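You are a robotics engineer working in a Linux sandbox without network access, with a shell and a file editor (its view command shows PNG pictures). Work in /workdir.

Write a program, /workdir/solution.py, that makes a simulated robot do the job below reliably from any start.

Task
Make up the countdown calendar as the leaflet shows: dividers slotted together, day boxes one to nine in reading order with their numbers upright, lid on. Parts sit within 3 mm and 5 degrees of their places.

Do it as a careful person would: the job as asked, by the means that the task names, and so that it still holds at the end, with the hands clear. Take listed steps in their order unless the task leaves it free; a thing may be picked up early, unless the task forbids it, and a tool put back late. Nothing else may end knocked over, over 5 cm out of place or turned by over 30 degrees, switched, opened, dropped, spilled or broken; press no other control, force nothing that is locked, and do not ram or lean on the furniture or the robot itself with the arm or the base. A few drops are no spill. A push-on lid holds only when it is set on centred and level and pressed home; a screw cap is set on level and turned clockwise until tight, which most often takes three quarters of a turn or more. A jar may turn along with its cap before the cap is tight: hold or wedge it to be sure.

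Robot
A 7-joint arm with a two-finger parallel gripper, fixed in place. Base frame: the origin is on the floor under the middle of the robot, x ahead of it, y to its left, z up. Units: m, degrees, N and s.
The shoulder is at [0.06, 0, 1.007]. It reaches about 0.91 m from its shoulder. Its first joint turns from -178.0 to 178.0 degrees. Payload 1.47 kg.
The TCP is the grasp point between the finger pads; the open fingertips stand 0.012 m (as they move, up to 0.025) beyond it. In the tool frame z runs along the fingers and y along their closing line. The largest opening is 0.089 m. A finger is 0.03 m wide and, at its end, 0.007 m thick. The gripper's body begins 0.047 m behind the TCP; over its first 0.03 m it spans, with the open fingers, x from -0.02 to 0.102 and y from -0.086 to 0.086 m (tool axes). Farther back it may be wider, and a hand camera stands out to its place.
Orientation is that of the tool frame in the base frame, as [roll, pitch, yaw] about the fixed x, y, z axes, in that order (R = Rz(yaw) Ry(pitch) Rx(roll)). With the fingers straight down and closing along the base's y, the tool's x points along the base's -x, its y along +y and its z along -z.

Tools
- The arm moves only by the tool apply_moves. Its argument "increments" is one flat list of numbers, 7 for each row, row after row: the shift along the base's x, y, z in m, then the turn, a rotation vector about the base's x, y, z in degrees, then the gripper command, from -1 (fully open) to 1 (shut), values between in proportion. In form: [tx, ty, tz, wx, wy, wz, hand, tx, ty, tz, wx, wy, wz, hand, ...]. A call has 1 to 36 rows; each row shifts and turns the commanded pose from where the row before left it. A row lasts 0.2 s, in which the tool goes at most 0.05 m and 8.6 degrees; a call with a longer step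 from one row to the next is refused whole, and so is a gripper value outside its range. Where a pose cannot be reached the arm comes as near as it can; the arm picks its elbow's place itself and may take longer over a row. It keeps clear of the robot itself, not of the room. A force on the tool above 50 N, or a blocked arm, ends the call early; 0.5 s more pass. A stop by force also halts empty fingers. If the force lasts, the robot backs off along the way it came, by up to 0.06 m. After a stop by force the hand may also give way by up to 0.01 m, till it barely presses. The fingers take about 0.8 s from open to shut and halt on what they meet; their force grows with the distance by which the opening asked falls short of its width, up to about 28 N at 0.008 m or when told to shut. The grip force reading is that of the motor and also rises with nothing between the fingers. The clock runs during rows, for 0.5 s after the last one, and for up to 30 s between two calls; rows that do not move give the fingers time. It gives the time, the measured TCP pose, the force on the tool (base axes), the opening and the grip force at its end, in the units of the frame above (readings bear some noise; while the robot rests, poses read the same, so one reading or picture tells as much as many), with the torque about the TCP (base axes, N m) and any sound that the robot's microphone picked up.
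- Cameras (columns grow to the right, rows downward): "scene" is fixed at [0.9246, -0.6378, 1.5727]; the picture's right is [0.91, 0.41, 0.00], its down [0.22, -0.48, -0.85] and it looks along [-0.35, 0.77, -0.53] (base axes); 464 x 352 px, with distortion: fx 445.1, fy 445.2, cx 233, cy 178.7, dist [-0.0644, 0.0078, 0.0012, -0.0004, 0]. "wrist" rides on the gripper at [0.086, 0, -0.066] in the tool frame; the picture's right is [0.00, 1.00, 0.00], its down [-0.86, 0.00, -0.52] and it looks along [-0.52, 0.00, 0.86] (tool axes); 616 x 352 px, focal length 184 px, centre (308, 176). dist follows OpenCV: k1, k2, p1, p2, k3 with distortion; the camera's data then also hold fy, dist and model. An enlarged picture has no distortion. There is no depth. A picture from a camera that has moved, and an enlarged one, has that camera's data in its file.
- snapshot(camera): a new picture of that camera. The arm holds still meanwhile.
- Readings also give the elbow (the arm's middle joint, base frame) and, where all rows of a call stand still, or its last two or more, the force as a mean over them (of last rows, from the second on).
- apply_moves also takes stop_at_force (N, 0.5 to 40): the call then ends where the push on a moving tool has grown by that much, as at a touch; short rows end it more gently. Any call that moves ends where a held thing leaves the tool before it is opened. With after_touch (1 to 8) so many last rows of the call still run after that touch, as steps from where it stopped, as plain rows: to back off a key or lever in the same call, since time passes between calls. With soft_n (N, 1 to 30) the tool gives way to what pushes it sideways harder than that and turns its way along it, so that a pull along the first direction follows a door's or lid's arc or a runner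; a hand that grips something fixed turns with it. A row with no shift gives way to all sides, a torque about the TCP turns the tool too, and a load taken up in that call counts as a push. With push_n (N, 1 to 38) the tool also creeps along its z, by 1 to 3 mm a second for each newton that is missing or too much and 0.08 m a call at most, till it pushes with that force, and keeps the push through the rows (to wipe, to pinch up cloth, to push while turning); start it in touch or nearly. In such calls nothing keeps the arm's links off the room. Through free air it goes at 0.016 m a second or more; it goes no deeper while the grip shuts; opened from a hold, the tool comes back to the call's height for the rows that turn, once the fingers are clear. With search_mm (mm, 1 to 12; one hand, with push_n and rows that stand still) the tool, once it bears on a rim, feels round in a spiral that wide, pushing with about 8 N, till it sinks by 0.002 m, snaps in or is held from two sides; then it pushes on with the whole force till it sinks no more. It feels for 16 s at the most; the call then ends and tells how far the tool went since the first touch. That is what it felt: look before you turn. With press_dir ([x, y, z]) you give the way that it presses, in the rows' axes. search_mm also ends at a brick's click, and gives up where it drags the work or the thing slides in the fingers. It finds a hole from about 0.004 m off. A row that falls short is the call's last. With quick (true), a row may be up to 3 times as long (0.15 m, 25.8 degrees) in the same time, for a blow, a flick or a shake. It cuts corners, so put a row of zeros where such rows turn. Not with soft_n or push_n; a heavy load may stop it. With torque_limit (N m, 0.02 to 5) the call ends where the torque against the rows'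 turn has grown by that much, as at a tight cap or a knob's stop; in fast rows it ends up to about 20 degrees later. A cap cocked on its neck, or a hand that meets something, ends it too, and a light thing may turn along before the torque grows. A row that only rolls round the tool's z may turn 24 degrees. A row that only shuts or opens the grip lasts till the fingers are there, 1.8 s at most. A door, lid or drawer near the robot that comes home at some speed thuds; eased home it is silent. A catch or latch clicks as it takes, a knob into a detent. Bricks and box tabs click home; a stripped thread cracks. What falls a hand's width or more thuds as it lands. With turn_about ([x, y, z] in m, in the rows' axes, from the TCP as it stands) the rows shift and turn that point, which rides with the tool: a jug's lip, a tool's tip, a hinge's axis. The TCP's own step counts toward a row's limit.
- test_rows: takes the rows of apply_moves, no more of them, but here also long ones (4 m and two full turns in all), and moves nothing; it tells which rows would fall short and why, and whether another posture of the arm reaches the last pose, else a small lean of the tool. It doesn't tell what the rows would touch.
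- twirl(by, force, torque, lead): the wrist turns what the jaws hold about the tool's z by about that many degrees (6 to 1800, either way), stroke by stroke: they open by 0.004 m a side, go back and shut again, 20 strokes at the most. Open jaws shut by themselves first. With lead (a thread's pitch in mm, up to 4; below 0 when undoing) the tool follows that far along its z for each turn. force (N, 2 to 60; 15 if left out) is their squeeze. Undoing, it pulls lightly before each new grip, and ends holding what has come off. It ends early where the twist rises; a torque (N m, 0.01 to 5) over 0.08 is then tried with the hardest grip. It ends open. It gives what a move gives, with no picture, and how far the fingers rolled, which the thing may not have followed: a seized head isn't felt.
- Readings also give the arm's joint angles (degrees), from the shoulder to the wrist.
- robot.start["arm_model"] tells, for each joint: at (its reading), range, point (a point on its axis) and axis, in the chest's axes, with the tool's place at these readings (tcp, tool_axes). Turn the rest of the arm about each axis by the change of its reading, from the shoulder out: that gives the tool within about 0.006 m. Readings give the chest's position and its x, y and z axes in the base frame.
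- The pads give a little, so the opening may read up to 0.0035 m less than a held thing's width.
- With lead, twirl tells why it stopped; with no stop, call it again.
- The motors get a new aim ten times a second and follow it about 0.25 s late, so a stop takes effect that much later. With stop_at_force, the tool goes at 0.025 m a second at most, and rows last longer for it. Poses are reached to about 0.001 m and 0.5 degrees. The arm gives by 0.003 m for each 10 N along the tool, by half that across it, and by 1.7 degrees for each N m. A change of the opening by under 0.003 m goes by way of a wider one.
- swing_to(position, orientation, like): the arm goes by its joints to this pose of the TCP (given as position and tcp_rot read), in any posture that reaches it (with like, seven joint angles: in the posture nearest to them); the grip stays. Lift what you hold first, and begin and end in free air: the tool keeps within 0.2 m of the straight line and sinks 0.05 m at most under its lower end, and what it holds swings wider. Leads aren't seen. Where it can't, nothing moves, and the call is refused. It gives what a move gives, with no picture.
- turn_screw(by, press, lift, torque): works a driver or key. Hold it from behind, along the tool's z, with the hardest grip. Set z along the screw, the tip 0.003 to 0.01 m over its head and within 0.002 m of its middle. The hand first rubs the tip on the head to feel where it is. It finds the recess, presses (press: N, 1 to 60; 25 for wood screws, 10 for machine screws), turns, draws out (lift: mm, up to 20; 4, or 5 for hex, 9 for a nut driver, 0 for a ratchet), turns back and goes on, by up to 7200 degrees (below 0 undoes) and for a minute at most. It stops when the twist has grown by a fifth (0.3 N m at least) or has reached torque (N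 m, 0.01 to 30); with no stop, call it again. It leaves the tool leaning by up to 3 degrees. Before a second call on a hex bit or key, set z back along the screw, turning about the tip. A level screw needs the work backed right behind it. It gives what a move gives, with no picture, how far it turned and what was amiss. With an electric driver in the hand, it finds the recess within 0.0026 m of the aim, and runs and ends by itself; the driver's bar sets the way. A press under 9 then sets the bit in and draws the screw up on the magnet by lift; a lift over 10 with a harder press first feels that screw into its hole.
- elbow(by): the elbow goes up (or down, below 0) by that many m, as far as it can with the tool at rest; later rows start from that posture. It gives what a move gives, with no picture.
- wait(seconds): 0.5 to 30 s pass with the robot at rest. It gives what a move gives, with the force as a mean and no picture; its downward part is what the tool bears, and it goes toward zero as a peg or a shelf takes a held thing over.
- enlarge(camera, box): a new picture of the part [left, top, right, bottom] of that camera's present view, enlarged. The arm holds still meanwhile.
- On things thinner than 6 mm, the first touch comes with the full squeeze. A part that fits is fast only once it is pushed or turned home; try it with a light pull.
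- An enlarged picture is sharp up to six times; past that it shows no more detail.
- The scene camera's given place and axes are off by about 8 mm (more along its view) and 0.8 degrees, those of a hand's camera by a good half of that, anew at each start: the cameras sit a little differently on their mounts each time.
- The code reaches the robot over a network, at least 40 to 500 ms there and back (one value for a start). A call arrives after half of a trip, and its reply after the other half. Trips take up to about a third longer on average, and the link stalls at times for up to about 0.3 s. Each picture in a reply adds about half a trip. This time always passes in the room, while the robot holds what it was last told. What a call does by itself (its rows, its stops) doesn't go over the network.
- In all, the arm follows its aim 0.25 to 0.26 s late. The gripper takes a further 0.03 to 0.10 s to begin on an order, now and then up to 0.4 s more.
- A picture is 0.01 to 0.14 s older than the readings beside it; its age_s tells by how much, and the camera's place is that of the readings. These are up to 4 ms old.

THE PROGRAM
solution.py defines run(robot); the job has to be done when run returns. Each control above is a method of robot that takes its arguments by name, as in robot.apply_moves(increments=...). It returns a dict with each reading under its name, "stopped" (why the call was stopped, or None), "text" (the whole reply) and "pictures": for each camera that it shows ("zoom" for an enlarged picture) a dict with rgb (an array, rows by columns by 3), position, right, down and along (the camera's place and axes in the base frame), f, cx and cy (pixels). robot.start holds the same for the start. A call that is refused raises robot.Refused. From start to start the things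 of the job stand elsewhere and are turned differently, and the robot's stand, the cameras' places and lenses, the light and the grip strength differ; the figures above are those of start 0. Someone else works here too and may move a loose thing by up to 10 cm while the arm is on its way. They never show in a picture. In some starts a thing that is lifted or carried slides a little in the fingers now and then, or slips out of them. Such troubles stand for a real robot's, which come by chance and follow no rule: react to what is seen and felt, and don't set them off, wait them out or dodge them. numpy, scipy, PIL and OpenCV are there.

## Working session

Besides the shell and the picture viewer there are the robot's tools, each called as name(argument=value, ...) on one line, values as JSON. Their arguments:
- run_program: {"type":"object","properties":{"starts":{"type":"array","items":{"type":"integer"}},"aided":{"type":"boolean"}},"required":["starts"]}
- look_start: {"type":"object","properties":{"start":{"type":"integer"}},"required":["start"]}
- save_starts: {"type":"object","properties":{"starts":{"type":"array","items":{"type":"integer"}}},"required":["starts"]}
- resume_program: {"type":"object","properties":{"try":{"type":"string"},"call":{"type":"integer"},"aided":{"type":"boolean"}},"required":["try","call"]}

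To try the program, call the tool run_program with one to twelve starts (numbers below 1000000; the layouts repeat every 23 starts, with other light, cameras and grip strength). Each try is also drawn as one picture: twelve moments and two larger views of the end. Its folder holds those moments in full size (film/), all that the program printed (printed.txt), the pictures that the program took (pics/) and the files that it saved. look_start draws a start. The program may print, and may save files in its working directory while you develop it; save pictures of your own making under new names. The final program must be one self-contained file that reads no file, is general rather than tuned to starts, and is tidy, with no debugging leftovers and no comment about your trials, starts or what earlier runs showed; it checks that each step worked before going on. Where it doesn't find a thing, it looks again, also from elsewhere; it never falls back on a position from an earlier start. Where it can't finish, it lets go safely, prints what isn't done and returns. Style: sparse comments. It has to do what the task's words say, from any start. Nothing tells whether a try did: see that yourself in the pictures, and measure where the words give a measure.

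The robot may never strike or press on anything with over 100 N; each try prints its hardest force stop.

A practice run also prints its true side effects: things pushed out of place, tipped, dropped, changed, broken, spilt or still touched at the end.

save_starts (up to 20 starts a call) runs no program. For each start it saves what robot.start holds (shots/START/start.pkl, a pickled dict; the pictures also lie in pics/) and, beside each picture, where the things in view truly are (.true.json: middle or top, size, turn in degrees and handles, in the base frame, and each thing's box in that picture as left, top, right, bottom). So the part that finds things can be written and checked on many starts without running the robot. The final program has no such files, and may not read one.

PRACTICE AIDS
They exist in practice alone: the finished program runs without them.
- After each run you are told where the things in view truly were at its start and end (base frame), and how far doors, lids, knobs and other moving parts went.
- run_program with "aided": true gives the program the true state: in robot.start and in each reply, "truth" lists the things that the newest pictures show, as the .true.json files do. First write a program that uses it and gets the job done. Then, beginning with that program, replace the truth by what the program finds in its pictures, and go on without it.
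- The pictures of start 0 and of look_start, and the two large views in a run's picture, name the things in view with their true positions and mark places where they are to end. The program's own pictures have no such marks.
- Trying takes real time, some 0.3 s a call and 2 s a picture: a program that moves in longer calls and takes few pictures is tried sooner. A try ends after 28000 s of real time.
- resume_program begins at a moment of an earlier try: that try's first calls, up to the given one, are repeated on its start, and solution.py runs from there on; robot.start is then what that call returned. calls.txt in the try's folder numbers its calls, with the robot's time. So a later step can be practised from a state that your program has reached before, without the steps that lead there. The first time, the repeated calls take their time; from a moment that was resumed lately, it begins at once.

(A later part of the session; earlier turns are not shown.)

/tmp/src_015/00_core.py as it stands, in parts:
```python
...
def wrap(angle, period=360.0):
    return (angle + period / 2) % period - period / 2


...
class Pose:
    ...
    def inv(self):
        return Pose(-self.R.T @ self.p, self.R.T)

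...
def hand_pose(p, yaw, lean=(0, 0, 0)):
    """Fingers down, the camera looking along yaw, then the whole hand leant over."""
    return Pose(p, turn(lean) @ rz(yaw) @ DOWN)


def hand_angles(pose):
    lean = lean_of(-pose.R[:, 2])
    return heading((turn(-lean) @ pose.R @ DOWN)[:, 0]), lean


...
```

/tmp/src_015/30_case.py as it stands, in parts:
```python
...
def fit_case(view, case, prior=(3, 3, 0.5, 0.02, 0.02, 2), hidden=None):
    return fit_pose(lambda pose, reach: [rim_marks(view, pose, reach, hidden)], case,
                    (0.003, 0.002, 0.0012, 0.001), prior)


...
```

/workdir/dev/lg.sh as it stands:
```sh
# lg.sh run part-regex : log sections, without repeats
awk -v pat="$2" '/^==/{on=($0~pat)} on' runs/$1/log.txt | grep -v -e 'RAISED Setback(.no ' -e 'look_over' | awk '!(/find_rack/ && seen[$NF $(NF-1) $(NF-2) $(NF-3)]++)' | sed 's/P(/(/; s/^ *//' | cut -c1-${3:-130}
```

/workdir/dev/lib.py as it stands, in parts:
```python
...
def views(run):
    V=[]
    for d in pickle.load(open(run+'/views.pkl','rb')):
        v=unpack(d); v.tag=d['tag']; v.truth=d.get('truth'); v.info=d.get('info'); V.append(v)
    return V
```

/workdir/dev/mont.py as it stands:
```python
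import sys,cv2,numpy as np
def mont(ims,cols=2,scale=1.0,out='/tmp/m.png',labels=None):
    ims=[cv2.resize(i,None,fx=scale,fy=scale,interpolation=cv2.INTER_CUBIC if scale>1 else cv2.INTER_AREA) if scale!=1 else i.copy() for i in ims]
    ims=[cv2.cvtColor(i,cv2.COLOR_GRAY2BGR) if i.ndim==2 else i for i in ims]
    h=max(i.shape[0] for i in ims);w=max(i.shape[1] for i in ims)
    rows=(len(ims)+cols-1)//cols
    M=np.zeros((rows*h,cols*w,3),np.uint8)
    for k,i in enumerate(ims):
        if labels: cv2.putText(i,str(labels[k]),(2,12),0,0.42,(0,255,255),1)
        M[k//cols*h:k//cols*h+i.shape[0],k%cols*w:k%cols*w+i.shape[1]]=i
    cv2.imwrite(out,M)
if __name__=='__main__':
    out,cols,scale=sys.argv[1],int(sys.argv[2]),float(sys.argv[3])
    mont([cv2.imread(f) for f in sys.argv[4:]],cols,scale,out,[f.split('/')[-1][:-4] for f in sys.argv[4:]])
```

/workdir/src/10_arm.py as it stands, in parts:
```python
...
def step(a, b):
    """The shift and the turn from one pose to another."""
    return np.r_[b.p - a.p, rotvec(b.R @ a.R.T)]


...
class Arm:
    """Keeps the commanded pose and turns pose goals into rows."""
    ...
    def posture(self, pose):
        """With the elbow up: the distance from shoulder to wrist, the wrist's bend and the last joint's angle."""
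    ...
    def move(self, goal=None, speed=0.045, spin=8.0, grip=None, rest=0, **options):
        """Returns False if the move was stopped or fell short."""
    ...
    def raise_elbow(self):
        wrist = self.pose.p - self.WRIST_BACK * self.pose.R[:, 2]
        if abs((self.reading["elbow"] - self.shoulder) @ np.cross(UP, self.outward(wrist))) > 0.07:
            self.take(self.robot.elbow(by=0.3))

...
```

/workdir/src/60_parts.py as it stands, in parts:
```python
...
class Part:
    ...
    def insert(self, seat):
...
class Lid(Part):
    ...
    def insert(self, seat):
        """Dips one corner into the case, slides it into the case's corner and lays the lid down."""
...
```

run_program(starts=[5,18,8,11,12,27,10,13], aided=true)

```text
start 5: the program ran to its end; ended at 1100 s after 721 calls; force stops 0; side effects: none; picture: runs/019_start5/film.png
truly, at the start (base frame, m): calendar case middle [0.463, 0.279, 0.779], turned -45.0 degrees; divider middle [0.329, 0.449, 0.771], turned -45.0 degrees; divider middle [0.385, 0.506, 0.771], turned -45.0 degrees; divider middle [0.301, 0.421, 0.771], turned -45.0 degrees; divider middle [0.357, 0.477, 0.771], turned -45.0 degrees; day box middle [0.542, -0.011, 0.77], turned -28.0 degrees; day box middle [0.423, 0.641, 0.762], turned 46.0 degrees; day box middle [0.613, 0.23, 0.77], turned 21.0 degrees; day box middle [0.086, 0.464, 0.769], turned -18.0 degrees; day box middle [0.626, -0.086, 0.77], turned -14.0 degrees; day box middle [0.489, 0.097, 0.77], turned 160.0 degrees; day box middle [0.33, 0.213, 0.77], turned -67.0 degrees; day box middle [0.376, 0.133, 0.77], turned -121.0 degrees; day box middle [0.204, 0.335, 0.77], turned 70.0 degrees; calendar lid middle [0.742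, 0.139, 0.76], turned 34.0 degrees
truly, at the end (base frame, m): calendar case middle [0.465, 0.281, 0.779], turned -45.0 degrees; divider middle [0.483, 0.299, 0.773], turned 135.0 degrees; divider middle [0.447, 0.263, 0.773], turned 135.0 degrees; divider middle [0.448, 0.299, 0.773], turned -135.0 degrees; divider middle [0.483, 0.263, 0.773], turned -135.0 degrees; day box middle [0.465, 0.351, 0.778], turned -46.0 degrees; day box middle [0.501, 0.317, 0.778], turned -45.0 degrees; day box middle [0.536, 0.281, 0.778], turned -45.0 degrees; day box middle [0.429, 0.316, 0.778], turned -45.0 degrees; day box middle [0.465, 0.281, 0.778], turned -45.0 degrees; day box middle [0.501, 0.245, 0.778], turned -45.0 degrees; day box middle [0.394, 0.281, 0.778], turned -45.0 degrees; day box middle [0.429, 0.245, 0.778], turned -45.0 degrees; day box middle [0.465, 0.211, 0.778], turned -45.0 degrees; calendar lid middle [0.465, 0.28, 0.816], turned 45.0 degrees; project board middle [0.449, 0.265, 0.744], turned -45.0 degrees
the grey divider slipped out of the fingers
day box 2 was not found
day box 2 was not found
day box 2 was not found
day box 2 was not found
the grasp of the day box 3 failed
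The calendar is made up.

start 18: the program ran to its end; ended at 916 s after 570 calls; force stops 0; side effects: none; picture: runs/019_start18/film.png
truly, at the start (base frame, m): calendar case middle [0.353, 0.567, 0.779], turned -39.0 degrees; divider middle [0.186, 0.663, 0.771], turned -44.0 degrees; divider middle [0.242, 0.72, 0.771], turned -44.0 degrees; divider middle [0.158, 0.634, 0.771], turned -44.0 degrees; divider middle [0.214, 0.691, 0.771], turned -44.0 degrees; day box middle [0.481, 0.42, 0.77], turned 176.0 degrees; day box middle [-0.011, 0.592, 0.77], turned -176.0 degrees; day box middle [0.415, 0.367, 0.77], turned -176.0 degrees; day box middle [0.03, 0.511, 0.768], turned -59.0 degrees; day box middle [0.294, 0.356, 0.77], turned 48.0 degrees; day box middle [0.167, 0.407, 0.77], turned -70.0 degrees; day box middle [0.001, 0.701, 0.77], turned 41.0 degrees; day box middle [0.506, 0.137, 0.77], turned 93.0 degrees; day box middle [0.116, 0.471, 0.77], turned 18.0 degrees; calendar lid middle [0.633, 0.309, 0.76], turned -83.0 degrees; project board middle [0.309, 0.48, 0.744], turned -44.0 degrees
truly, at the end (base frame, m): calendar case middle [0.356, 0.568, 0.779], turned -39.0 degrees; divider middle [0.371, 0.587, 0.773], turned -39.0 degrees; divider middle [0.34, 0.548, 0.773], turned -39.0 degrees; divider middle [0.337, 0.584, 0.773], turned -129.0 degrees; divider middle [0.375, 0.552, 0.773], turned -129.0 degrees; day box middle [0.349, 0.638, 0.778], turned -40.0 degrees; day box middle [0.388, 0.607, 0.778], turned -39.0 degrees; day box middle [0.425, 0.576, 0.778], turned -39.0 degrees; day box middle [0.316, 0.599, 0.778], turned -40.0 degrees; day box middle [0.356, 0.567, 0.778], turned -39.0 degrees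; day box middle [0.395, 0.537, 0.778], turned -39.0 degrees; day box middle [0.286, 0.56, 0.778], turned -39.0 degrees; day box middle [0.323, 0.528, 0.778], turned -39.0 degrees; day box middle [0.363, 0.498, 0.778], turned -39.0 degrees; calendar lid middle [0.357, 0.568, 0.816], turned -39.0 degrees; project board middle [0.309, 0.48, 0.744], turned -44.0 degrees
The calendar is made up.

start 8: the program ran to its end; ended at 955 s after 638 calls; force stops 0; side effects: none; picture: runs/019_start8/film.png
truly, at the start (base frame, m): calendar case middle [0.286, 0.456, 0.779], turned -45.0 degrees; divider middle [0.152, 0.626, 0.771], turned -45.0 degrees; divider middle [0.209, 0.682, 0.771], turned -45.0 degrees; divider middle [0.124, 0.598, 0.771], turned -45.0 degrees; divider middle [0.18, 0.654, 0.771], turned -45.0 degrees; day box middle [0.421, 0.337, 0.77], turned 62.0 degrees; day box middle [0.018, 0.68, 0.77], turned -63.0 degrees; day box middle [0.349, 0.609, 0.768], turned -178.0 degrees; day box middle [0.305, 0.281, 0.77], turned -84.0 degrees; day box middle [0.484, 0.113, 0.77], turned -173.0 degrees; day box middle [0.473, 0.238, 0.77], turned -141.0 degrees; day box middle [0.04, 0.472, 0.77], turned -16.0 degrees; day box middle [0.383, 0.218, 0.77], turned 25.0 degrees; day box middle [0.083, 0.774, 0.77], turned -6.0 degrees; calendar lid middle [0.586, 0.305, 0.76], turned 129.0 degrees; card stand middle [0.166, 0.64, 0.758], turned -45.0 degrees
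truly, at the end (base frame, m): calendar case middle [0.288, 0.457, 0.779], turned -45.0 degrees; divider middle [0.305, 0.475, 0.773], turned -45.0 degrees; divider middle [0.27, 0.44, 0.773], turned -45.0 degrees; divider middle [0.27, 0.475, 0.773], turned -135.0 degrees; divider middle [0.305, 0.439, 0.773], turned -135.0 degrees; day box middle [0.288, 0.526, 0.778], turned -45.0 degrees; day box middle [0.324, 0.493, 0.778], turned -45.0 degrees; day box middle [0.358, 0.457, 0.778], turned -45.0 degrees; day box middle [0.252, 0.493, 0.778], turned -45.0 degrees; day box middle [0.287, 0.457, 0.778], turned -45.0 degrees; day box middle [0.323, 0.421, 0.778], turned -45.0 degrees; day box middle [0.217, 0.457, 0.778], turned -45.0 degrees; day box middle [0.252, 0.421, 0.778], turned -45.0 degrees; day box middle [0.288, 0.387, 0.778], turned -44.0 degrees; calendar lid middle [0.289, 0.457, 0.816], turned -135.0 degrees; project board middle [0.272, 0.442, 0.744], turned -45.0 degrees
the day box 2 slipped out of the fingers
the day box 9 slipped out of the fingers
The calendar is made up.

start 11: the program ran to its end; ended at 1481 s after 795 calls; force stops 0; side effects: none; picture: runs/019_start11/film.png
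truly, at the start (base frame, m): calendar case middle [0.332, 0.397, 0.779], turned 126.0 degrees; divider middle [0.258, 0.587, 0.771], turned -44.0 degrees; divider middle [0.314, 0.644, 0.771], turned -44.0 degrees; divider middle [0.23, 0.558, 0.771], turned -44.0 degrees; divider middle [0.286, 0.616, 0.771], turned -44.0 degrees; day box middle [0.403, 0.148, 0.769], turned 4.0 degrees; day box middle [0.171, 0.684, 0.77], turned 49.0 degrees; day box middle [0.453, 0.54, 0.77], turned 146.0 degrees; day box middle [0.502, 0.333, 0.77], turned 37.0 degrees; day box middle [0.499, 0.117, 0.77], turned -131.0 degrees; day box middle [0.584, 0.403, 0.77], turned 71.0 degrees; day box middle [0.077, 0.508, 0.77], turned 69.0 degrees; day box middle [0.594, 0.096, 0.77], turned 174.0 degrees; day box middle [0.124, 0.77, 0.762], turned -75.0 degrees; calendar lid middle [0.713, 0.218, 0.76], turned -83.0 degrees; project board middle [0.38, 0.404, 0.744], turned -44.0 degrees
truly, at the end (base frame, m): calendar case middle [0.33, 0.396, 0.779], turned 126.0 degrees; divider middle [0.31, 0.381, 0.773], turned -54.0 degrees; divider middle [0.35, 0.41, 0.773], turned -54.0 degrees; divider middle [0.344, 0.376, 0.773], turned -144.0 degrees; divider middle [0.316, 0.416, 0.773], turned -144.0 degrees; day box middle [0.319, 0.327, 0.778], turned 126.0 degrees; day box middle [0.153, 0.637, 0.771], turned 59.0 degrees; day box middle [0.261, 0.409, 0.778], turned 126.0 degrees; day box middle [0.36, 0.355, 0.778], turned 126.0 degrees; day box middle [0.331, 0.395, 0.778], turned 126.0 degrees; day box middle [0.3, 0.437, 0.778], turned 126.0 degrees; day box middle [0.399, 0.385, 0.778], turned 126.0 degrees; day box middle [0.373, 0.425, 0.778], turned 126.0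 degrees; day box middle [0.342, 0.466, 0.778], turned 126.0 degrees; calendar lid middle [0.713, 0.218, 0.76], turned -83.0 degrees; card stand middle [0.272, 0.601, 0.758], turned -45.0 degrees
the day box 2 slipped out of the fingers
day box 2 was not found
day box 2 was not found
day box 2 was not found
day box 2 was not found
day box 2 was not found
day box 2 was not found
day box 2 was not found
day box 2 was not found
day box 2 was not found
day box 2 was not found
day box 2 was not found
Not done: day box 2, lid.

start 12: the program ran to its end; ended at 979 s after 645 calls; force stops 0; side effects: none; picture: runs/019_start12/film.png
truly, at the start (base frame, m): calendar case middle [0.364, 0.466, 0.779], turned 142.0 degrees; divider middle [0.258, 0.661, 0.771], turned -45.0 degrees; divider middle [0.315, 0.718, 0.771], turned -45.0 degrees; divider middle [0.23, 0.633, 0.771], turned -45.0 degrees; divider middle [0.286, 0.689, 0.771], turned -45.0 degrees; day box middle [0.467, 0.247, 0.77], turned -38.0 degrees; day box middle [0.016, 0.647, 0.77], turned 134.0 degrees; day box middle [0.431, 0.318, 0.77], turned 81.0 degrees; day box middle [0.183, 0.479, 0.77], turned -164.0 degrees; day box middle [0.612, 0.369, 0.77], turned -141.0 degrees; day box middle [0.478, 0.638, 0.767], turned -118.0 degrees; day box middle [0.083, 0.549, 0.77], turned 18.0 degrees; day box middle [0.607, 0.473, 0.77], turned -46.0 degrees; day box middle [0.11, 0.655, 0.77], turned -90.0 degrees; calendar lid middle [0.653, 0.242, 0.76], turned -134.0 degrees; card stand middle [0.272, 0.675, 0.758], turned -45.0 degrees
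truly, at the end (base frame, m): calendar case middle [0.36, 0.462, 0.779], turned 142.0 degrees; divider middle [0.345, 0.442, 0.773], turned -38.0 degrees; divider middle [0.376, 0.481, 0.773], turned -38.0 degrees; divider middle [0.38, 0.446, 0.773], turned -128.0 degrees; divider middle [0.341, 0.477, 0.773], turned -128.0 degrees; day box middle [0.368, 0.392, 0.778], turned 142.0 degrees; day box middle [0.329, 0.422, 0.778], turned 142.0 degrees; day box middle [0.29, 0.453, 0.778], turned 142.0 degrees; day box middle [0.401, 0.431, 0.778], turned 141.0 degrees; day box middle [0.36, 0.461, 0.778], turned 141.0 degrees; day box middle [0.32, 0.493, 0.778], turned 141.0 degrees; day box middle [0.43, 0.47, 0.778], turned 142.0 degrees; day box middle [0.391, 0.502, 0.778], turned 141.0 degrees; day box middle [0.353, 0.531, 0.778], turned 142.0 degrees; calendar lid middle [0.653, 0.242, 0.76], turned -134.0 degrees; project board middle [0.378, 0.477, 0.744], turned -45.0 degrees
the day box 1 has to be grasped anew
the day box 1 has to be grasped anew
the day box 3 does not sit right
the day box 3 cannot be reached where it lies
the day box 3 cannot be reached where it lies
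the day box 3 cannot be reached where it lies
the day box 3 cannot be reached where it lies
the day box 3 cannot be reached where it lies
the day box 3 cannot be reached where it lies
the day box 3 cannot be reached where it lies
the day box 3 cannot be reached where it lies
the day box 3 cannot be reached where it lies
the day box 3 cannot be reached where it lies
the day box 3 cannot be reached where it lies
Not done: day box 3, lid.

start 27: the program ran to its end; ended at 884 s after 571 calls; force stops 0; side effects: none; picture: runs/019_start27/film.png
truly, at the start (base frame, m): calendar case middle [0.525, 0.07, 0.779], turned -90.0 degrees; divider middle [0.55, 0.285, 0.771], turned -90.0 degrees; divider middle [0.63, 0.285, 0.771], turned -90.0 degrees; divider middle [0.51, 0.285, 0.771], turned -90.0 degrees; divider middle [0.59, 0.285, 0.771], turned -90.0 degrees; day box middle [0.332, -0.241, 0.768], turned 52.0 degrees; day box middle [0.339, 0.439, 0.77], turned -37.0 degrees; day box middle [0.679, -0.002, 0.768], turned -159.0 degrees; day box middle [0.387, -0.099, 0.77], turned 65.0 degrees; day box middle [0.328, 0.038, 0.768], turned 14.0 degrees; day box middle [0.648, -0.127, 0.77], turned 70.0 degrees; day box middle [0.372, 0.279, 0.77], turned -12.0 degrees; day box middle [0.426, -0.274, 0.77], turned -8.0 degrees; day box middle [0.449, 0.445, 0.77], turned 91.0 degrees; calendar lid middle [0.568, -0.271, 0.76], turned -26.0 degrees; project board middle [0.505, 0.07, 0.744], turned -90.0 degrees
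truly, at the end (base frame, m): calendar case middle [0.526, 0.071, 0.779], turned -90.0 degrees; divider middle [0.5, 0.07, 0.773], turned -90.0 degrees; divider middle [0.551, 0.071, 0.773], turned -90.0 degrees; divider middle [0.525, 0.095, 0.773], turned -179.0 degrees; divider middle [0.526, 0.045, 0.773], turned -180.0 degrees; day box middle [0.575, 0.121, 0.778], turned -90.0 degrees; day box middle [0.576, 0.071, 0.778], turned -89.0 degrees; day box middle [0.576, 0.021, 0.778], turned -90.0 degrees; day box middle [0.526, 0.121, 0.778], turned -89.0 degrees; day box middle [0.328, 0.038, 0.768], turned 14.0 degrees; day box middle [0.525, 0.02, 0.778], turned -90.0 degrees; day box middle [0.475, 0.12, 0.778], turned -89.0 degrees; day box middle [0.475, 0.07, 0.778], turned -90.0 degrees; day box middle [0.475, 0.019, 0.778], turned -90.0 degrees; calendar lid middle [0.568, -0.271, 0.76], turned -26.0 degrees; project board middle [0.505, 0.07, 0.744], turned -90.0 degrees
the brown divider slipped out of the fingers
the day box 1 has to be grasped anew
the day box 5 cannot be reached where it lies
the day box 5 cannot be reached where it lies
the day box 5 cannot be reached where it lies
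the day box 5 cannot be reached where it lies
the day box 5 cannot be reached where it lies
the day box 5 cannot be reached where it lies
the day box 5 cannot be reached where it lies
the day box 5 cannot be reached where it lies
the day box 5 cannot be reached where it lies
the day box 5 cannot be reached where it lies
the day box 5 cannot be reached where it lies
the day box 5 cannot be reached where it lies
Not done: day box 5, lid.

start 10: the program ran to its end; ended at 1078 s after 728 calls; force stops 0; side effects: none; picture: runs/019_start10/film.png
truly, at the start (base frame, m): calendar case middle [0.373, 0.333, 0.779], turned -53.0 degrees; divider middle [0.187, 0.59, 0.771], turned -45.0 degrees; divider middle [0.244, 0.647, 0.771], turned -45.0 degrees; divider middle [0.159, 0.562, 0.771], turned -45.0 degrees; divider middle [0.216, 0.619, 0.771], turned -45.0 degrees; day box middle [0.407, 0.096, 0.77], turned -132.0 degrees; day box middle [0.526, 0.4, 0.77], turned 1.0 degrees; day box middle [0.094, 0.438, 0.77], turned -113.0 degrees; day box middle [0.544, 0.11, 0.77], turned -138.0 degrees; day box middle [0.245, 0.247, 0.77], turned -3.0 degrees; day box middle [0.017, 0.576, 0.77], turned 17.0 degrees; day box middle [0.429, 0.501, 0.77], turned 86.0 degrees; day box middle [-0.043, 0.631, 0.768], turned 99.0 degrees; calendar lid middle [0.64, 0.252, 0.76], turned -109.0 degrees; project board middle [0.308, 0.407, 0.744], turned -45.0 degrees
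truly, at the end (base frame, m): calendar case middle [0.375, 0.335, 0.779], turned -52.0 degrees; divider middle [0.395, 0.35, 0.773], turned -52.0 degrees; divider middle [0.356, 0.32, 0.773], turned -52.0 degrees; divider middle [0.36, 0.354, 0.773], turned -142.0 degrees; divider middle [0.391, 0.314, 0.773], turned -142.0 degrees; day box middle [0.385, 0.405, 0.778], turned -52.0 degrees; day box middle [0.415, 0.366, 0.778], turned -52.0 degrees; day box middle [0.445, 0.326, 0.778], turned -52.0 degrees; day box middle [0.345, 0.374, 0.778], turned -52.0 degrees; day box middle [0.375, 0.335, 0.778], turned -53.0 degrees; day box middle [0.405, 0.295, 0.778], turned -52.0 degrees; day box middle [0.304, 0.343, 0.778], turned -52.0 degrees; day box middle [0.335, 0.305, 0.778], turned -52.0 degrees; day box middle [0.366, 0.265, 0.778], turned -52.0 degrees; calendar lid middle [0.376, 0.334, 0.816], turned -52.0 degrees; project board middle [0.308, 0.407, 0.744], turned -45.0 degrees
the day box 1 slipped out of the fingers
the day box 2 has to be grasped anew
the day box 2 slipped out of the fingers
the day box 2 has to be grasped anew
the day box 9 slipped out of the fingers
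The calendar is made up.

start 13: the program ran to its end; ended at 1031 s after 700 calls; force stops 0; side effects: none; picture: runs/019_start13/film.png
truly, at the start (base frame, m): calendar case middle [0.428, 0.385, 0.779], turned -45.0 degrees; divider middle [0.293, 0.555, 0.771], turned -45.0 degrees; divider middle [0.35, 0.612, 0.771], turned -45.0 degrees; divider middle [0.265, 0.527, 0.771], turned -45.0 degrees; divider middle [0.322, 0.583, 0.771], turned -45.0 degrees; day box middle [0.454, 0.178, 0.77], turned 77.0 degrees; day box middle [0.107, 0.54, 0.77], turned 9.0 degrees; day box middle [0.54, 0.269, 0.77], turned -74.0 degrees; day box middle [0.307, 0.298, 0.77], turned 163.0 degrees; day box middle [0.617, 0.067, 0.77], turned 91.0 degrees; day box middle [0.615, 0.435, 0.762], turned -43.0 degrees; day box middle [0.152, 0.472, 0.77], turned -71.0 degrees; day box middle [0.381, 0.226, 0.77], turned -72.0 degrees; day box middle [0.376, 0.732, 0.762], turned -83.0 degrees; calendar lid middle [0.716, 0.178, 0.76], turned -134.0 degrees; project board middle [0.414, 0.371, 0.744], turned -45.0 degrees
truly, at the end (base frame, m): calendar case middle [0.429, 0.386, 0.779], turned -45.0 degrees; divider middle [0.447, 0.403, 0.773], turned -45.0 degrees; divider middle [0.412, 0.368, 0.773], turned -45.0 degrees; divider middle [0.411, 0.404, 0.773], turned -135.0 degrees; divider middle [0.447, 0.368, 0.773], turned -135.0 degrees; day box middle [0.43, 0.455, 0.778], turned -46.0 degrees; day box middle [0.466, 0.421, 0.778], turned -45.0 degrees; day box middle [0.5, 0.385, 0.778], turned -46.0 degrees; day box middle [0.393, 0.422, 0.778], turned -45.0 degrees; day box middle [0.429, 0.384, 0.778], turned -45.0 degrees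; day box middle [0.464, 0.351, 0.778], turned -45.0 degrees; day box middle [0.359, 0.386, 0.778], turned -45.0 degrees; day box middle [0.393, 0.349, 0.778], turned -45.0 degrees; day box middle [0.429, 0.316, 0.778], turned -45.0 degrees; calendar lid middle [0.43, 0.386, 0.816], turned -45.0 degrees; project board middle [0.414, 0.371, 0.744], turned -45.0 degrees
the day box 6 has to be grasped anew
the day box 9 has to be grasped anew
The calendar is made up.
```

```bash
cd /workdir; for s in 5 8 11 27 10; do echo "--- $s"; grep -B2 -A2 -n -e slipped runs/019_start$s/log.txt | cut -c1-170; done; grep -h -e '!! short' -e UNWOUND runs/019_start*/log.txt | cut -c1-250
```

```text
--- 5
39-  confirm P(356.5 476.7 787.7 y-45.2 t0.0) ERR [0.5 -0.3 -0.3] yaw -0.2 tilt 0.0/0 sup 0.99 0.99 V20
40- pick P(0.0 -0.0 11.2 y-0.0 t0.2) open 2.1
41:  sight RAISED Setback('the grey divider slipped out of the fingers')
42-   !! 151 stopped in row 1: the held thing left the tool; the commanded pose is now the measured one open 0
43-   find_rack P(343.3 464.0 787.7 y-45.0 t0.0) (None None grey None)
--- 8
57-  confirm P(18.1 680.0 780.8 y-62.7 t0.2) ERR [0.0 0.1 1.0] yaw 0.3 tilt 0.2/0 sup 0.93 0.88 V28
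58- pick P(0.7 2.0 28.1 y-0.0 t0.0) open 12.8
59:  sight RAISED Setback('the day box 2 slipped out of the fingers')
60-   !! 227 stopped in row 2: the held thing left the tool; the commanded pose is now the measured one open 0
61-  locate P(17.6 681.3 782.6 y-62.4 t0.4) ERR [-0.4 0.2 2.8] yaw -0.4 tilt 0.4/0 sup 0.84 V29
--
131-  look_over V68
132-   !! 540 stopped in row 4: the held thing left the tool; the commanded pose is now the measured one open 0
133:   lower RAISED Setback('the day box 9 slipped out of the fingers')
134-  locate P(328.5 246.3 778.1 y-106.1 t3.6) ERR [-1.0 0.0 -1.7] yaw -0.1 tilt 3.6/0 sup 0.75 V69
135-  choose_grasp P(0.0 2.0 27.3 y0.0 t0.0)
--- 11
67- pick P(-0.0 2.0 27.2 y179.7 t0.2) open 13
68-   !! 253 stopped in row 9: the held thing left the tool; the commanded pose is now the measured one open 0
69:  sight RAISED Setback('the day box 2 slipped out of the fingers')
70-   look_over V38
71-   locate RAISED Setback('day box 2 was not found')
--- 27
8-  choose_grasp P(0.0 0.0 11.5 y0.0 t0.0)
9-  confirm P(549.7 285.3 787.5 y-89.9 t0.0) ERR [-0.3 0.3 -0.5] yaw 0.1 tilt 0.0/0 sup 0.99 0.99 V11
10:  pick RAISED Setback('the brown divider slipped out of the fingers')
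11-   !! 39 stopped in row 2: the held thing left the tool; the commanded pose is now the measured one open 0
12-   find_rack P(569.5 285.0 787.5 y-90.0 t0.0) (grey None grey brown)
--- 10
50-   !! 201 stopped in row 11: the held thing left the tool; the commanded pose is now the measured one open 0.0001
51-   ~~ 201 heard: thud
52:  sight RAISED Setback('the day box 1 slipped out of the fingers')
53-   look_over V28
54-  locate P(398.5 183.6 779.7 y-105.8 t0.2) ERR [-0.6 -0.3 -0.1] yaw 0.2 tilt 0.2/0 sup 0.96 V29
--
74- pick P(-0.1 2.0 26.9 y0.2 t0.1) open 12.9
75-   !! 312 stopped in row 7: the held thing left the tool; the commanded pose is now the measured one open 0
76:  sight RAISED Setback('the day box 2 slipped out of the fingers')
77-  locate P(189.8 398.7 781.1 y-161.2 t0.5) ERR [0.7 -0.4 1.3] yaw -0.2 tilt 0.5/0 sup 0.59 V43
78-  choose_grasp P(0.0 2.0 27.3 y0.0 t0.0)
--
152-   !! 631 stopped in row 4: the held thing left the tool; the commanded pose is now the measured one open 0
153-   !! 632 stopped in row 1: the held thing left the tool; the commanded pose is now the measured one open 0
154:  sight RAISED Setback('the day box 9 slipped out of the fingers')
155-  locate P(-60.9 646.9 770.8 y96.3 t0.1) ERR [-0.9 -0.0 -1.0] yaw 0.3 tilt 0.1/0 sup 0.84 V87
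156-  choose_grasp P(0.0 2.0 27.3 y180.0 t0.0)
   !! short 240 pick/locate/look_over P(341.4 276.3 1014.5 y-133.8 t24.8) P(202.1 411.5 1015.6 y-134.0 t25.0) (175 46.5 -139 146 44.1 53.6 -35.2)
   !! short 242 pick/locate/look_over/unwind P(341.9 276.1 1014.7 y-133.8 t24.8) P(262.3 453.0 1030.5 y-133.8 t24.8) (175 46.4 -139 146 44.1 53.6 -35.3)
    unwind UNWOUND (96.3 -14 -25.4 128 -23.2 44.2 37.9)
```

```bash
cd /workdir && for s in 5 18 8 10 13; do sh dev/lg.sh 019_start$s 'lid' 130; done; for s in 5 18 8 10 13 11 12 27; do sh dev/lg.sh 019_start$s 'divider' 130 | grep -e thread -e feel | awk '{printf "%s %s | ", $1, $2} END {print ""}'; done
```

```text
== lid call 668 view 134 t 1.01e+03
locate (741.9 139.0 750.7 y34.1 t0.0) ERR [-0.1 -0.0 0.2] yaw 0.1 tilt 0.0/0 sup 0.87 V137 cpu9
choose_grasp (0.0 0.0 30.8 y135.0 t0.0)
confirm (741.8 139.2 750.2 y34.1 t0.0) ERR [-0.2 0.2 -0.3] yaw 0.1 tilt 0.0/0 sup 0.95 0.79 V138
pick (-0.5 0.5 31.3 y135.1 t0.1) open 22.3 cpu10
lower bears: part (-3.8 3.8 2.3 y90.0 t2.5) F [-0.7 -0.1 2.3]
lower bears: part (0.8 -0.6 -3.5 y90.0 t0.2) F [0.1 -0.1 2.4]
insert in off seat (-0.6 -0.8 -0.5 y0.0 t0.2)
feel -0.9
seated True ERR [0.0 0.1 -56.8] yaw -0.1 tilt 0.0/0 sup 0.83 V139
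END calls 721 views 140 cpu 109
== lid call 515 view 67 t 813
locate (633.2 309.2 749.8 y6.8 t0.0) ERR [0.2 0.2 -0.7] yaw -0.2 tilt 0.0/0 sup 0.86 V70
choose_grasp (0.0 0.0 30.8 y-135.0 t0.0)
confirm (633.2 309.1 749.9 y6.7 t0.0) ERR [0.2 0.1 -0.6] yaw -0.3 tilt 0.0/0 sup 0.94 0.79 V71
pick (-0.4 -0.4 31.2 y-135.1 t0.1) open 22.1
lower bears: part (-4.5 -3.5 3.0 y90.0 t2.7) F [-0.2 -0.2 2.0]
lower bears: part (1.1 0.4 -3.3 y90.0 t0.1) F [-0.5 -0.1 2.1]
insert in off seat (0.4 -1.1 -0.3 y0.0 t0.1)
feel -0.1
seated True ERR [1.0 -1.4 -55.8] yaw -0.3 tilt 0.0/0 sup 0.77 V72
END calls 570 views 73 cpu 57.8
== lid call 576 view 74 t 849
locate (585.9 304.8 751.0 y39.1 t0.0) ERR [-0.1 -0.2 0.5] yaw 0.1 tilt 0.0/0 sup 0.72 V77
choose_grasp (0.0 0.0 30.8 y135.0 t0.0)
confirm (585.9 304.8 751.4 y39.2 t0.0) ERR [-0.1 -0.2 0.9] yaw 0.2 tilt 0.0/0 sup 0.94 0.70 V78
pick (-0.3 0.3 30.8 y134.9 t0.0) open 22.8
lower bears: part (-3.9 -4.7 2.8 y179.6 t2.6) F [-0.4 -0.4 2.4]
insert in off seat (-1.5 -1.8 -0.3 y-0.1 t0.1)
feel -1.6
seated True ERR [-0.2 -1.1 -55.3] yaw -0.0 tilt 0.0/0 sup 0.73 V79
END calls 638 views 80 cpu 61.4
== lid call 672 view 92 t 980
locate (640.1 252.3 750.6 y71.0 t0.0) ERR [0.1 0.3 0.1] yaw 0.0 tilt 0.0/0 sup 0.90 V95 cpu9
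choose_grasp (0.0 0.0 30.8 y135.0 t0.0)
confirm (640.1 252.3 750.7 y71.1 t0.0) ERR [0.1 0.3 0.2] yaw 0.1 tilt 0.0/0 sup 0.96 0.83 V96
pick (0.0 -0.0 31.8 y135.3 t0.1) open 22.9 cpu10
lower bears: part (-5.4 -2.9 3.3 y-179.9 t2.3) F [-0.2 -0.6 2.3]
lower bears: part (0.7 0.9 -2.9 y179.9 t0.4) F [-2.7 -1.5 2.6]
insert in off seat (-0.7 -0.9 0.1 y-0.1 t0.4)
feel -0.8
seated True ERR [1.7 -0.5 -54.9] yaw -0.2 tilt 0.0/0 sup 0.83 V97
END calls 728 views 98 cpu 72.5
== lid call 637 view 79 t 924
locate (715.9 178.0 751.0 y46.0 t0.0) ERR [-0.1 -0.0 0.5] yaw -0.0 tilt 0.0/0 sup 0.75 V82 cpu10
choose_grasp (0.0 0.0 30.8 y135.0 t0.0)
confirm (716.0 178.1 751.6 y45.9 t0.0) ERR [0.0 0.1 1.1] yaw -0.1 tilt 0.0/0 sup 0.94 0.76 V83
pick (-0.4 0.4 30.8 y134.7 t0.1) open 23 cpu10
lower bears: part (-2.9 -3.7 3.9 y179.8 t2.6) F [-0.3 -0.5 2.5]
lower bears: part (0.3 1.3 -2.4 y-179.9 t0.1) F [0.0 -0.3 2.4]
insert in off seat (-0.3 -1.3 0.6 y0.1 t0.1)
feel -1.0
seated True ERR [-0.3 0.8 -52.6] yaw 0.8 tilt 0.0/0 sup 0.91 V84
END calls 700 views 85 cpu 65.5
thread in | feel -1.2 | thread in | feel -0.9 | thread in | feel -1.2 | thread in | feel -0.9 | 
thread CAUGHT | thread CAUGHT | thread in | feel -0.3 | thread in | feel -0.2 | thread in | feel -0.4 | thread in | feel -0.3 | 
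thread in | feel -1.5 | thread in | feel -1.3 | thread in | feel -1.5 | thread in | feel -1.6 | 
thread in | feel -1.3 | thread in | feel -1.1 | thread in | feel -1.3 | thread in | feel -0.9 | 
thread in | feel -1.4 | thread in | feel -1.4 | thread in | feel -1.2 | thread in | feel -1.4 | 
thread CAUGHT | thread CAUGHT | thread in | feel -0.9 | thread in | feel -0.8 | thread in | feel -1.1 | thread in | feel -0.7 | 
thread in | feel -1.0 | thread CAUGHT | thread CAUGHT | thread in | feel -1.3 | thread in | feel -1.3 | thread in | feel -1.1 | 
thread in | feel -0.8 | thread in | feel -0.9 | thread in | feel -0.9 | thread in | feel -1.1 | 
```

```bash
cd /workdir && sh dev/lg.sh 019_start11 'box 2' 150 | head -14; echo; sh dev/lg.sh 019_start12 'box [13]' 150 | head -42; echo; sh dev/lg.sh 019_start27 'box [15]' 150 | head -20; echo; sh dev/lg.sh 019_start5 'box [23]' 150 | head -30
```

```text
== day box 2 call 238 view 30 t 427
locate (170.7 684.9 781.3 y49.3 t0.7) ERR [-0.3 0.8 1.5] yaw 0.3 tilt 0.7/0 sup 0.81 V30
choose_grasp (0.0 2.0 27.3 y180.0 t0.0)
confirm (171.4 684.6 779.8 y49.1 t0.9) ERR [0.2 0.6 0.0] yaw 0.1 tilt 0.9/0 sup 0.92 0.71 V31
pick (-0.0 2.0 27.2 y179.7 t0.2) open 13
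!! 253 stopped in row 9: the held thing left the tool; the commanded pose is now the measured one open 0
sight RAISED Setback('the day box 2 slipped out of the fingers')
locate RAISED Setback('day box 2 was not found')
locate RAISED Setback('day box 2 was not found')
locate RAISED Setback('day box 2 was not found')
locate RAISED Setback('day box 2 was not found')
locate RAISED Setback('day box 2 was not found')
XX FAILED day box 2
== day box 2 call 635 view 132 t 1.15e+03

== day box 1 call 202 view 25 t 335
locate (466.8 247.4 780.8 y-38.0 t0.1) ERR [-0.3 0.4 1.0] yaw 0.0 tilt 0.1/0 sup 0.93 V25
choose_grasp (0.0 2.0 27.3 y180.0 t0.0)
confirm (466.6 247.3 780.5 y-38.0 t0.2) ERR [-0.4 0.4 0.7] yaw -0.0 tilt 0.2/0 sup 0.92 0.91 V26
pick (0.3 2.0 26.9 y-179.9 t0.1) open 12.7
in_hand change [-1.1 -0.1 2.7] [0.1 2.1 4.3] ERR [0.1 -0.4 -1.2] yaw -0.7 tilt 1.9/0 sup 0.87 0.83 V28
lower bears: part (-230.7 32.1 -29.6 y-121.8 t0.2) F [-0.6 -0.2 2.0]
put_aside done
locate (524.6 297.3 780.8 y19.3 t0.2) ERR [-0.4 0.3 1.0] yaw 0.3 tilt 0.2/0 sup 0.96 V32
choose_grasp (0.0 2.0 27.3 y180.0 t0.0)
confirm (524.5 297.3 780.0 y19.1 t0.1) ERR [-0.5 0.3 0.2] yaw 0.1 tilt 0.1/0 sup 0.91 0.88 V33
pick (-0.6 2.0 27.5 y180.0 t0.1) open 12.7
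in_hand change [-0.5 0.0 1.0] [-0.2 1.2 -3.5] ERR [0.3 -0.4 -0.2] yaw 0.2 tilt 1.4/0 sup 0.81 0.83 V35
lower bears: part (-235.9 25.0 -30.1 y-101.5 t0.0) F [-0.6 -0.5 2.2]
put_aside done
locate (533.7 300.4 781.0 y40.5 t0.2) ERR [-0.4 0.3 1.2] yaw -0.5 tilt 0.2/0 sup 0.92 V39
choose_grasp (0.0 2.0 27.3 y180.0 t0.0)
confirm (533.6 300.4 780.7 y40.6 t0.3) ERR [-0.4 0.3 0.9] yaw -0.4 tilt 0.3/0 sup 0.89 0.87 V40
pick (-0.3 2.0 27.1 y-179.8 t0.1) open 12.7
in_hand change [-0.9 -0.0 1.1] [-0.1 2.1 0.1] ERR [0.7 0.1 -0.4] yaw 0.4 tilt 2.1/0 sup 0.83 0.83 V42
lower bears: part (-49.3 49.9 -21.7 y0.2 t0.2) F [0.1 -0.9 2.3]
thread in off seat (0.7 -0.1 0.3 y0.2 t0.2)
seated True ERR [2.1 1.7 0.2] yaw 0.5 tilt 0.0/0 sup 0.79 V43
== day box 3 call 363 view 49 t 574
locate (431.6 318.0 778.0 y81.1 t0.5) ERR [0.6 0.0 -1.8] yaw 0.1 tilt 0.5/0 sup 0.61 V49
choose_grasp (0.0 2.0 27.3 y180.0 t0.0)
confirm (431.4 318.1 779.8 y81.4 t0.3) ERR [0.4 0.0 0.0] yaw 0.4 tilt 0.3/0 sup 0.85 0.75 V50
pick (-0.2 2.0 27.4 y179.8 t0.1) open 12.9
in_hand change [-0.4 0.1 -0.2] [-0.0 1.8 0.6] ERR [0.1 0.3 -0.4] yaw 0.2 tilt 2.1/1 sup 0.79 0.81 V52
lower bears: part (49.4 50.4 -21.8 y-0.1 t0.2) F [-0.1 -0.5 2.1]
thread in off seat (-0.6 0.4 0.2 y-0.1 t0.2)
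seated False ERR [1.7 2.4 0.1] yaw -1.0 tilt 0.0/0 sup 0.75 V53
locate (290.0 452.0 784.6 y142.1 t4.8) ERR [0.7 -1.6 -3.2] yaw 0.1 tilt 4.8/0 sup 0.80 V54
choose_grasp RAISED Setback('the day box 3 cannot be reached where it lies')
locate (290.0 452.4 785.0 y142.0 t4.6) ERR [0.6 -1.1 -2.8] yaw -0.0 tilt 4.6/0 sup 0.79 V55
choose_grasp RAISED Setback('the day box 3 cannot be reached where it lies')
locate (290.0 452.4 784.9 y141.9 t4.7) ERR [0.6 -1.2 -2.9] yaw -0.1 tilt 4.7/0 sup 0.78 V56
choose_grasp RAISED Setback('the day box 3 cannot be reached where it lies')
locate (290.1 452.4 784.8 y142.0 t4.6) ERR [0.7 -1.1 -2.9] yaw 0.0 tilt 4.6/0 sup 0.78 V57
choose_grasp RAISED Setback('the day box 3 cannot be reached where it lies')
locate (290.0 452.4 784.9 y142.0 t4.6) ERR [0.7 -1.1 -2.9] yaw 0.0 tilt 4.6/0 sup 0.78 V58
choose_grasp RAISED Setback('the day box 3 cannot be reached where it lies')

== day box 1 call 207 view 24 t 346
locate (329.8 -240.7 777.7 y51.5 t10.9) ERR [-0.4 0.3 0.1] yaw -0.5 tilt 10.9/11 sup 0.90 V24
choose_grasp (0.3 0.8 28.7 y-75.0 t6.0)
confirm (329.7 -240.9 777.6 y51.4 t11.2) ERR [-0.4 0.2 0.0] yaw -0.6 tilt 11.2/11 sup 0.89 0.84 V25
pick (0.1 1.6 28.8 y-75.1 t5.9) open 12.8
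lower bears: part (197.8 -65.0 -29.8 y-29.9 t0.1) F [-0.5 0.1 2.4]
put_aside done
locate (459.2 -127.1 779.6 y-119.3 t0.1) ERR [-0.8 -0.1 -0.2] yaw -0.3 tilt 0.1/0 sup 0.66 V29
choose_grasp (0.0 2.0 27.3 y-90.0 t0.0)
confirm (459.2 -127.1 779.3 y-119.3 t0.1) ERR [-0.8 -0.1 -0.5] yaw -0.3 tilt 0.1/0 sup 0.89 0.85 V30
pick (0.0 1.6 26.6 y-89.8 t0.1) open 12.7
in_hand change [0.3 -0.1 -0.3] [-0.0 -0.0 0.0] ERR [-0.3 -0.0 -0.5] yaw 0.2 tilt 0.2/0 sup 0.88 0.82 V32
lower bears: part (-50.0 49.5 -22.0 y0.2 t0.2) F [-0.5 -0.1 2.5]
thread in off seat (0.0 -0.5 0.0 y0.2 t0.2)
seated True ERR [0.7 -0.1 -0.0] yaw -0.0 tilt 0.0/0 sup 0.76 V33
== day box 5 call 399 view 49 t 634
locate (326.4 37.8 776.1 y14.2 t11.3) ERR [0.4 -0.2 -1.6] yaw 0.2 tilt 11.3/11 sup 0.89 V49
choose_grasp RAISED Setback('the day box 5 cannot be reached where it lies')
locate (326.0 38.3 775.8 y14.1 t11.2) ERR [-0.1 0.3 -1.8] yaw 0.1 tilt 11.2/11 sup 0.93 V50
choose_grasp RAISED Setback('the day box 5 cannot be reached where it lies')

== day box 2 call 227 view 29 t 361
unwind UNWOUND (96.3 -14 -25.4 128 -23.2 44.2 37.9)
locate RAISED Setback('day box 2 was not found')
locate RAISED Setback('day box 2 was not found')
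locate RAISED Setback('day box 2 was not found')
locate RAISED Setback('day box 2 was not found')
locate (422.9 641.4 771.5 y46.3 t0.2) ERR [-0.0 0.3 -0.3] yaw 0.3 tilt 0.2/0 sup 0.84 V87 cpu8
choose_grasp (-4.5 2.0 31.2 y180.0 t24.0)
confirm (422.9 641.1 772.3 y46.4 t0.3) ERR [-0.1 0.0 0.5] yaw 0.4 tilt 0.3/0 sup 0.91 0.84 V88
pick (-4.5 2.0 31.5 y-179.9 t23.8) open 12.3 cpu9
in_hand change [-0.0 -0.1 0.1] [-0.0 0.3 0.1] ERR [-0.1 -0.3 -0.2] yaw -0.0 tilt 0.4/0 sup 0.92 0.82 V90
lower bears: part (-0.2 50.5 -21.4 y-0.3 t0.2) F [-0.5 -0.3 2.2]
thread in off seat (-0.2 0.5 0.6 y-0.3 t0.2)
seated True ERR [-0.4 -0.7 -0.2] yaw 0.7 tilt 0.0/0 sup 0.88 V91
== day box 3 call 394 view 92 t 635
locate (613.1 229.8 778.9 y21.5 t0.4) ERR [0.1 -0.2 -0.9] yaw 0.5 tilt 0.4/0 sup 0.73 V92
choose_grasp (0.0 2.0 27.3 y180.0 t0.0)
confirm (613.0 229.7 779.9 y21.4 t0.1) ERR [0.0 -0.3 0.1] yaw 0.4 tilt 0.1/0 sup 0.90 0.83 V93
pick RAISED Setback('the grasp of the day box 3 failed')
locate (587.1 176.2 776.3 y23.7 t4.5) ERR [-0.6 0.6 -3.4] yaw 0.7 tilt 4.5/0 sup 0.73 V99
choose_grasp (0.0 2.0 27.3 y180.0 t0.0)
confirm (587.4 175.9 780.0 y23.4 t0.1) ERR [0.4 -0.0 0.2] yaw 0.4 tilt 0.1/0 sup 0.91 0.75 V100
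pick (0.4 2.0 26.6 y179.9 t0.1) open 12.8
in_hand change [-0.2 -0.0 0.0] [0.1 0.4 0.1] ERR [-0.3 -0.5 0.0] yaw -0.2 tilt 0.4/0 sup 0.85 0.85 V102
lower bears: part (49.8 49.8 -21.8 y0.3 t0.2) F [0.1 -1.2 2.3]
thread in off seat (-0.2 -0.2 0.2 y0.3 t0.2)
seated True ERR [-0.8 -1.0 0.0] yaw -0.4 tilt 0.0/0 sup 0.79 V103
```

```bash
cd /workdir && cat > /tmp/a.py <<'E'
import sys;sys.path.insert(0,'dev')
from lib import *
for run in sorted(glob.glob('runs/019_*')):
    V=views(run); out=[]
    for i,v in enumerate(V):
        if v.tag=='seated' and 'box' in v.info['part']:
            C=Pose(*v.info['case'])
            c1,s=fit_case(v,C)
            d=(C.inv()@c1)
            out.append('%s:%.1f,%.1f,%.1f(o%.0f,y%d)'%(v.info['part'][-1],d.p[0]*1e3,d.p[1]*1e3,d.yaw,v.opening*1e3,wrap(hand_angles(v.tool)[0]-C.yaw)))
    print(run[9:],' '.join(out))
E
python3 /tmp/a.py
```

```text
start10 1:-0.4,0.3,0.2(o20,y-89) 2:-0.1,0.9,-0.0(o20,y0) 3:0.2,0.7,0.4(o20,y-179) 4:-0.1,0.4,-0.1(o20,y-5) 5:0.0,0.0,0.0(o19,y0) 6:0.2,0.2,0.0(o20,y-90) 7:0.3,0.1,0.0(o20,y-89) 8:0.1,0.1,-0.1(o19,y179) 9:0.2,0.2,-0.2(o20,y-179)
start11 1:0.4,1.1,-0.4(o19,y-179) 3:-0.1,0.2,-0.1(o20,y85) 4:0.0,0.0,0.0(o20,y-179) 5:0.0,0.0,0.0(o20,y0) 6:-0.3,0.0,-0.1(o20,y-179) 7:0.1,0.0,0.1(o20,y-179) 8:-0.1,0.4,0.2(o20,y0) 9:0.7,0.2,-0.0(o19,y0)
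start12 1:0.2,1.4,-0.4(o19,y-179) 2:0.4,1.8,-0.1(o20,y179) 3:0.8,1.7,0.8(o20,y-179) 4:0.3,-0.2,-0.1(o20,y90) 5:0.0,0.0,0.0(o20,y5) 6:0.3,-0.3,0.0(o19,y-14) 7:0.6,0.1,0.0(o20,y-179) 8:0.2,0.2,0.1(o20,y-119) 9:-0.1,-0.0,-0.0(o19,y0)
start13 1:0.0,0.5,-0.2(o20,y179) 2:-0.0,-0.1,-0.1(o21,y-90) 3:-0.2,0.3,-0.1(o19,y-89) 4:-0.1,-0.0,-0.1(o20,y0) 5:0.0,0.0,-0.0(o19,y179) 6:0.1,0.0,0.1(o20,y-179) 7:-0.1,-0.1,-0.0(o20,y0) 8:0.0,0.0,-0.0(o20,y-90) 9:-0.0,0.1,-0.0(o20,y0)
start18 1:-0.3,1.0,-0.7(o20,y0) 2:-0.3,0.0,-0.2(o20,y75) 3:-0.2,0.8,0.0(o19,y0) 4:-0.2,0.0,0.0(o19,y0) 5:0.0,0.0,0.0(o20,y-179) 6:0.2,-0.0,-0.0(o20,y5) 7:-0.2,0.1,-0.0(o20,y-90) 8:0.1,0.1,0.0(o19,y179) 9:0.2,0.2,-0.1(o20,y-89)
start27 1:0.1,0.4,0.1(o20,y-89) 2:-0.0,0.0,-0.1(o20,y-89) 3:0.3,1.1,0.3(o19,y-179) 4:-0.1,-0.7,-0.0(o20,y-4) 6:0.2,0.0,-0.1(o20,y179) 7:-0.1,0.2,0.0(o19,y-88) 8:0.1,0.3,0.1(o20,y-179) 9:0.3,-0.1,-0.1(o20,y179)
start5 1:0.1,0.9,-0.3(o20,y179) 2:0.0,0.5,0.0(o19,y-179) 3:0.2,0.7,0.3(o20,y-179) 4:0.1,0.2,-0.0(o20,y-89) 5:0.0,0.0,-0.0(o20,y-179) 6:0.0,0.0,-0.0(o20,y0) 7:-0.3,0.1,-0.0(o20,y-90) 8:-0.1,0.1,-0.1(o20,y0) 9:-0.1,0.2,-0.1(o20,y-179)
start8 1:0.1,0.7,0.0(o20,y179) 2:-0.1,0.8,-0.1(o19,y0) 3:-0.3,0.4,-0.3(o19,y-89) 4:0.3,0.1,0.0(o20,y-90) 5:0.0,0.0,-0.0(o20,y4) 6:0.0,0.0,-0.0(o19,y0) 7:0.2,0.1,0.0(o20,y-90) 8:0.1,0.2,-0.1(o20,y179) 9:-0.1,0.1,-0.1(o20,y0)
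```

```bash
cd /workdir && cat > /tmp/mt.py <<'E'

def run(robot):
    arm=Arm(robot); out=open('log.txt','w')
    arm.move(hand_pose([0.45,0.04,0.95],180),rest=1); arm.raise_elbow()
    arm.move(hand_pose([0.42,0.04,0.90],180),rest=1)
    print(arm.reading['joint angles'],file=out)
    first=True
    for r in (0.36,0.33,0.30,0.27,0.24):
        for lean in (-20,-10,0,10,20,30):
            res=[]
            for yaw in (180,90):
                g=hand_pose([0.06+r,0.04,0.79],yaw,[0,lean,0])
                t=robot.test_rows(increments=[*map(float,step(arm.aim,g)),1.0])
                if first: print({k:v for k,v in t.items() if k!='pictures'},file=out); first=False
                res.append(t['text'].replace('\n',' ')[:130])
            print(r,lean,np.round(arm.posture(g),2)[:2],res,file=out)
E
cat src/00_core.py src/10_arm.py /tmp/mt.py > solution.py
```

```text
(no output)
```

run_program(starts=[27], aided=true)

```text
start 27: the program ran to its end; ended at 15 s after 62 calls; force stops 0; side effects: none; picture: runs/020_start27/film.png
truly, at the start (base frame, m): calendar case middle [0.525, 0.07, 0.779], turned -90.0 degrees; divider middle [0.55, 0.285, 0.771], turned -90.0 degrees; divider middle [0.63, 0.285, 0.771], turned -90.0 degrees; divider middle [0.51, 0.285, 0.771], turned -90.0 degrees; divider middle [0.59, 0.285, 0.771], turned -90.0 degrees; day box middle [0.332, -0.241, 0.768], turned 52.0 degrees; day box middle [0.339, 0.439, 0.77], turned -37.0 degrees; day box middle [0.679, -0.002, 0.768], turned -159.0 degrees; day box middle [0.387, -0.099, 0.77], turned 65.0 degrees; day box middle [0.328, 0.038, 0.768], turned 14.0 degrees; day box middle [0.648, -0.127, 0.77], turned 70.0 degrees; day box middle [0.372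, 0.279, 0.77], turned -12.0 degrees; day box middle [0.426, -0.274, 0.77], turned -8.0 degrees; day box middle [0.449, 0.445, 0.77], turned 91.0 degrees; calendar lid middle [0.568, -0.271, 0.76], turned -26.0 degrees; project board middle [0.505, 0.07, 0.744], turned -90.0 degrees
truly, at the end (base frame, m): calendar case middle [0.525, 0.07, 0.779], turned -90.0 degrees; divider middle [0.55, 0.285, 0.771], turned -90.0 degrees; divider middle [0.63, 0.285, 0.771], turned -90.0 degrees; divider middle [0.51, 0.285, 0.771], turned -90.0 degrees; divider middle [0.59, 0.285, 0.771], turned -90.0 degrees; day box middle [0.332, -0.241, 0.768], turned 52.0 degrees; day box middle [0.339, 0.439, 0.77], turned -37.0 degrees; day box middle [0.679, -0.002, 0.768], turned -159.0 degrees; day box middle [0.387, -0.099, 0.77], turned 65.0 degrees; day box middle [0.328, 0.038, 0.768], turned 14.0 degrees; day box middle [0.648, -0.127, 0.77], turned 70.0 degrees; day box middle [0.372, 0.279, 0.77], turned -12.0 degrees; day box middle [0.426, -0.274, 0.77], turned -8.0 degrees; calendar lid middle [0.568, -0.271, 0.76], turned -26.0 degrees; project board middle [0.505, 0.07, 0.744], turned -90.0 degrees; card stand middle [0.57, 0.285, 0.758], turned -90.0 degrees
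```

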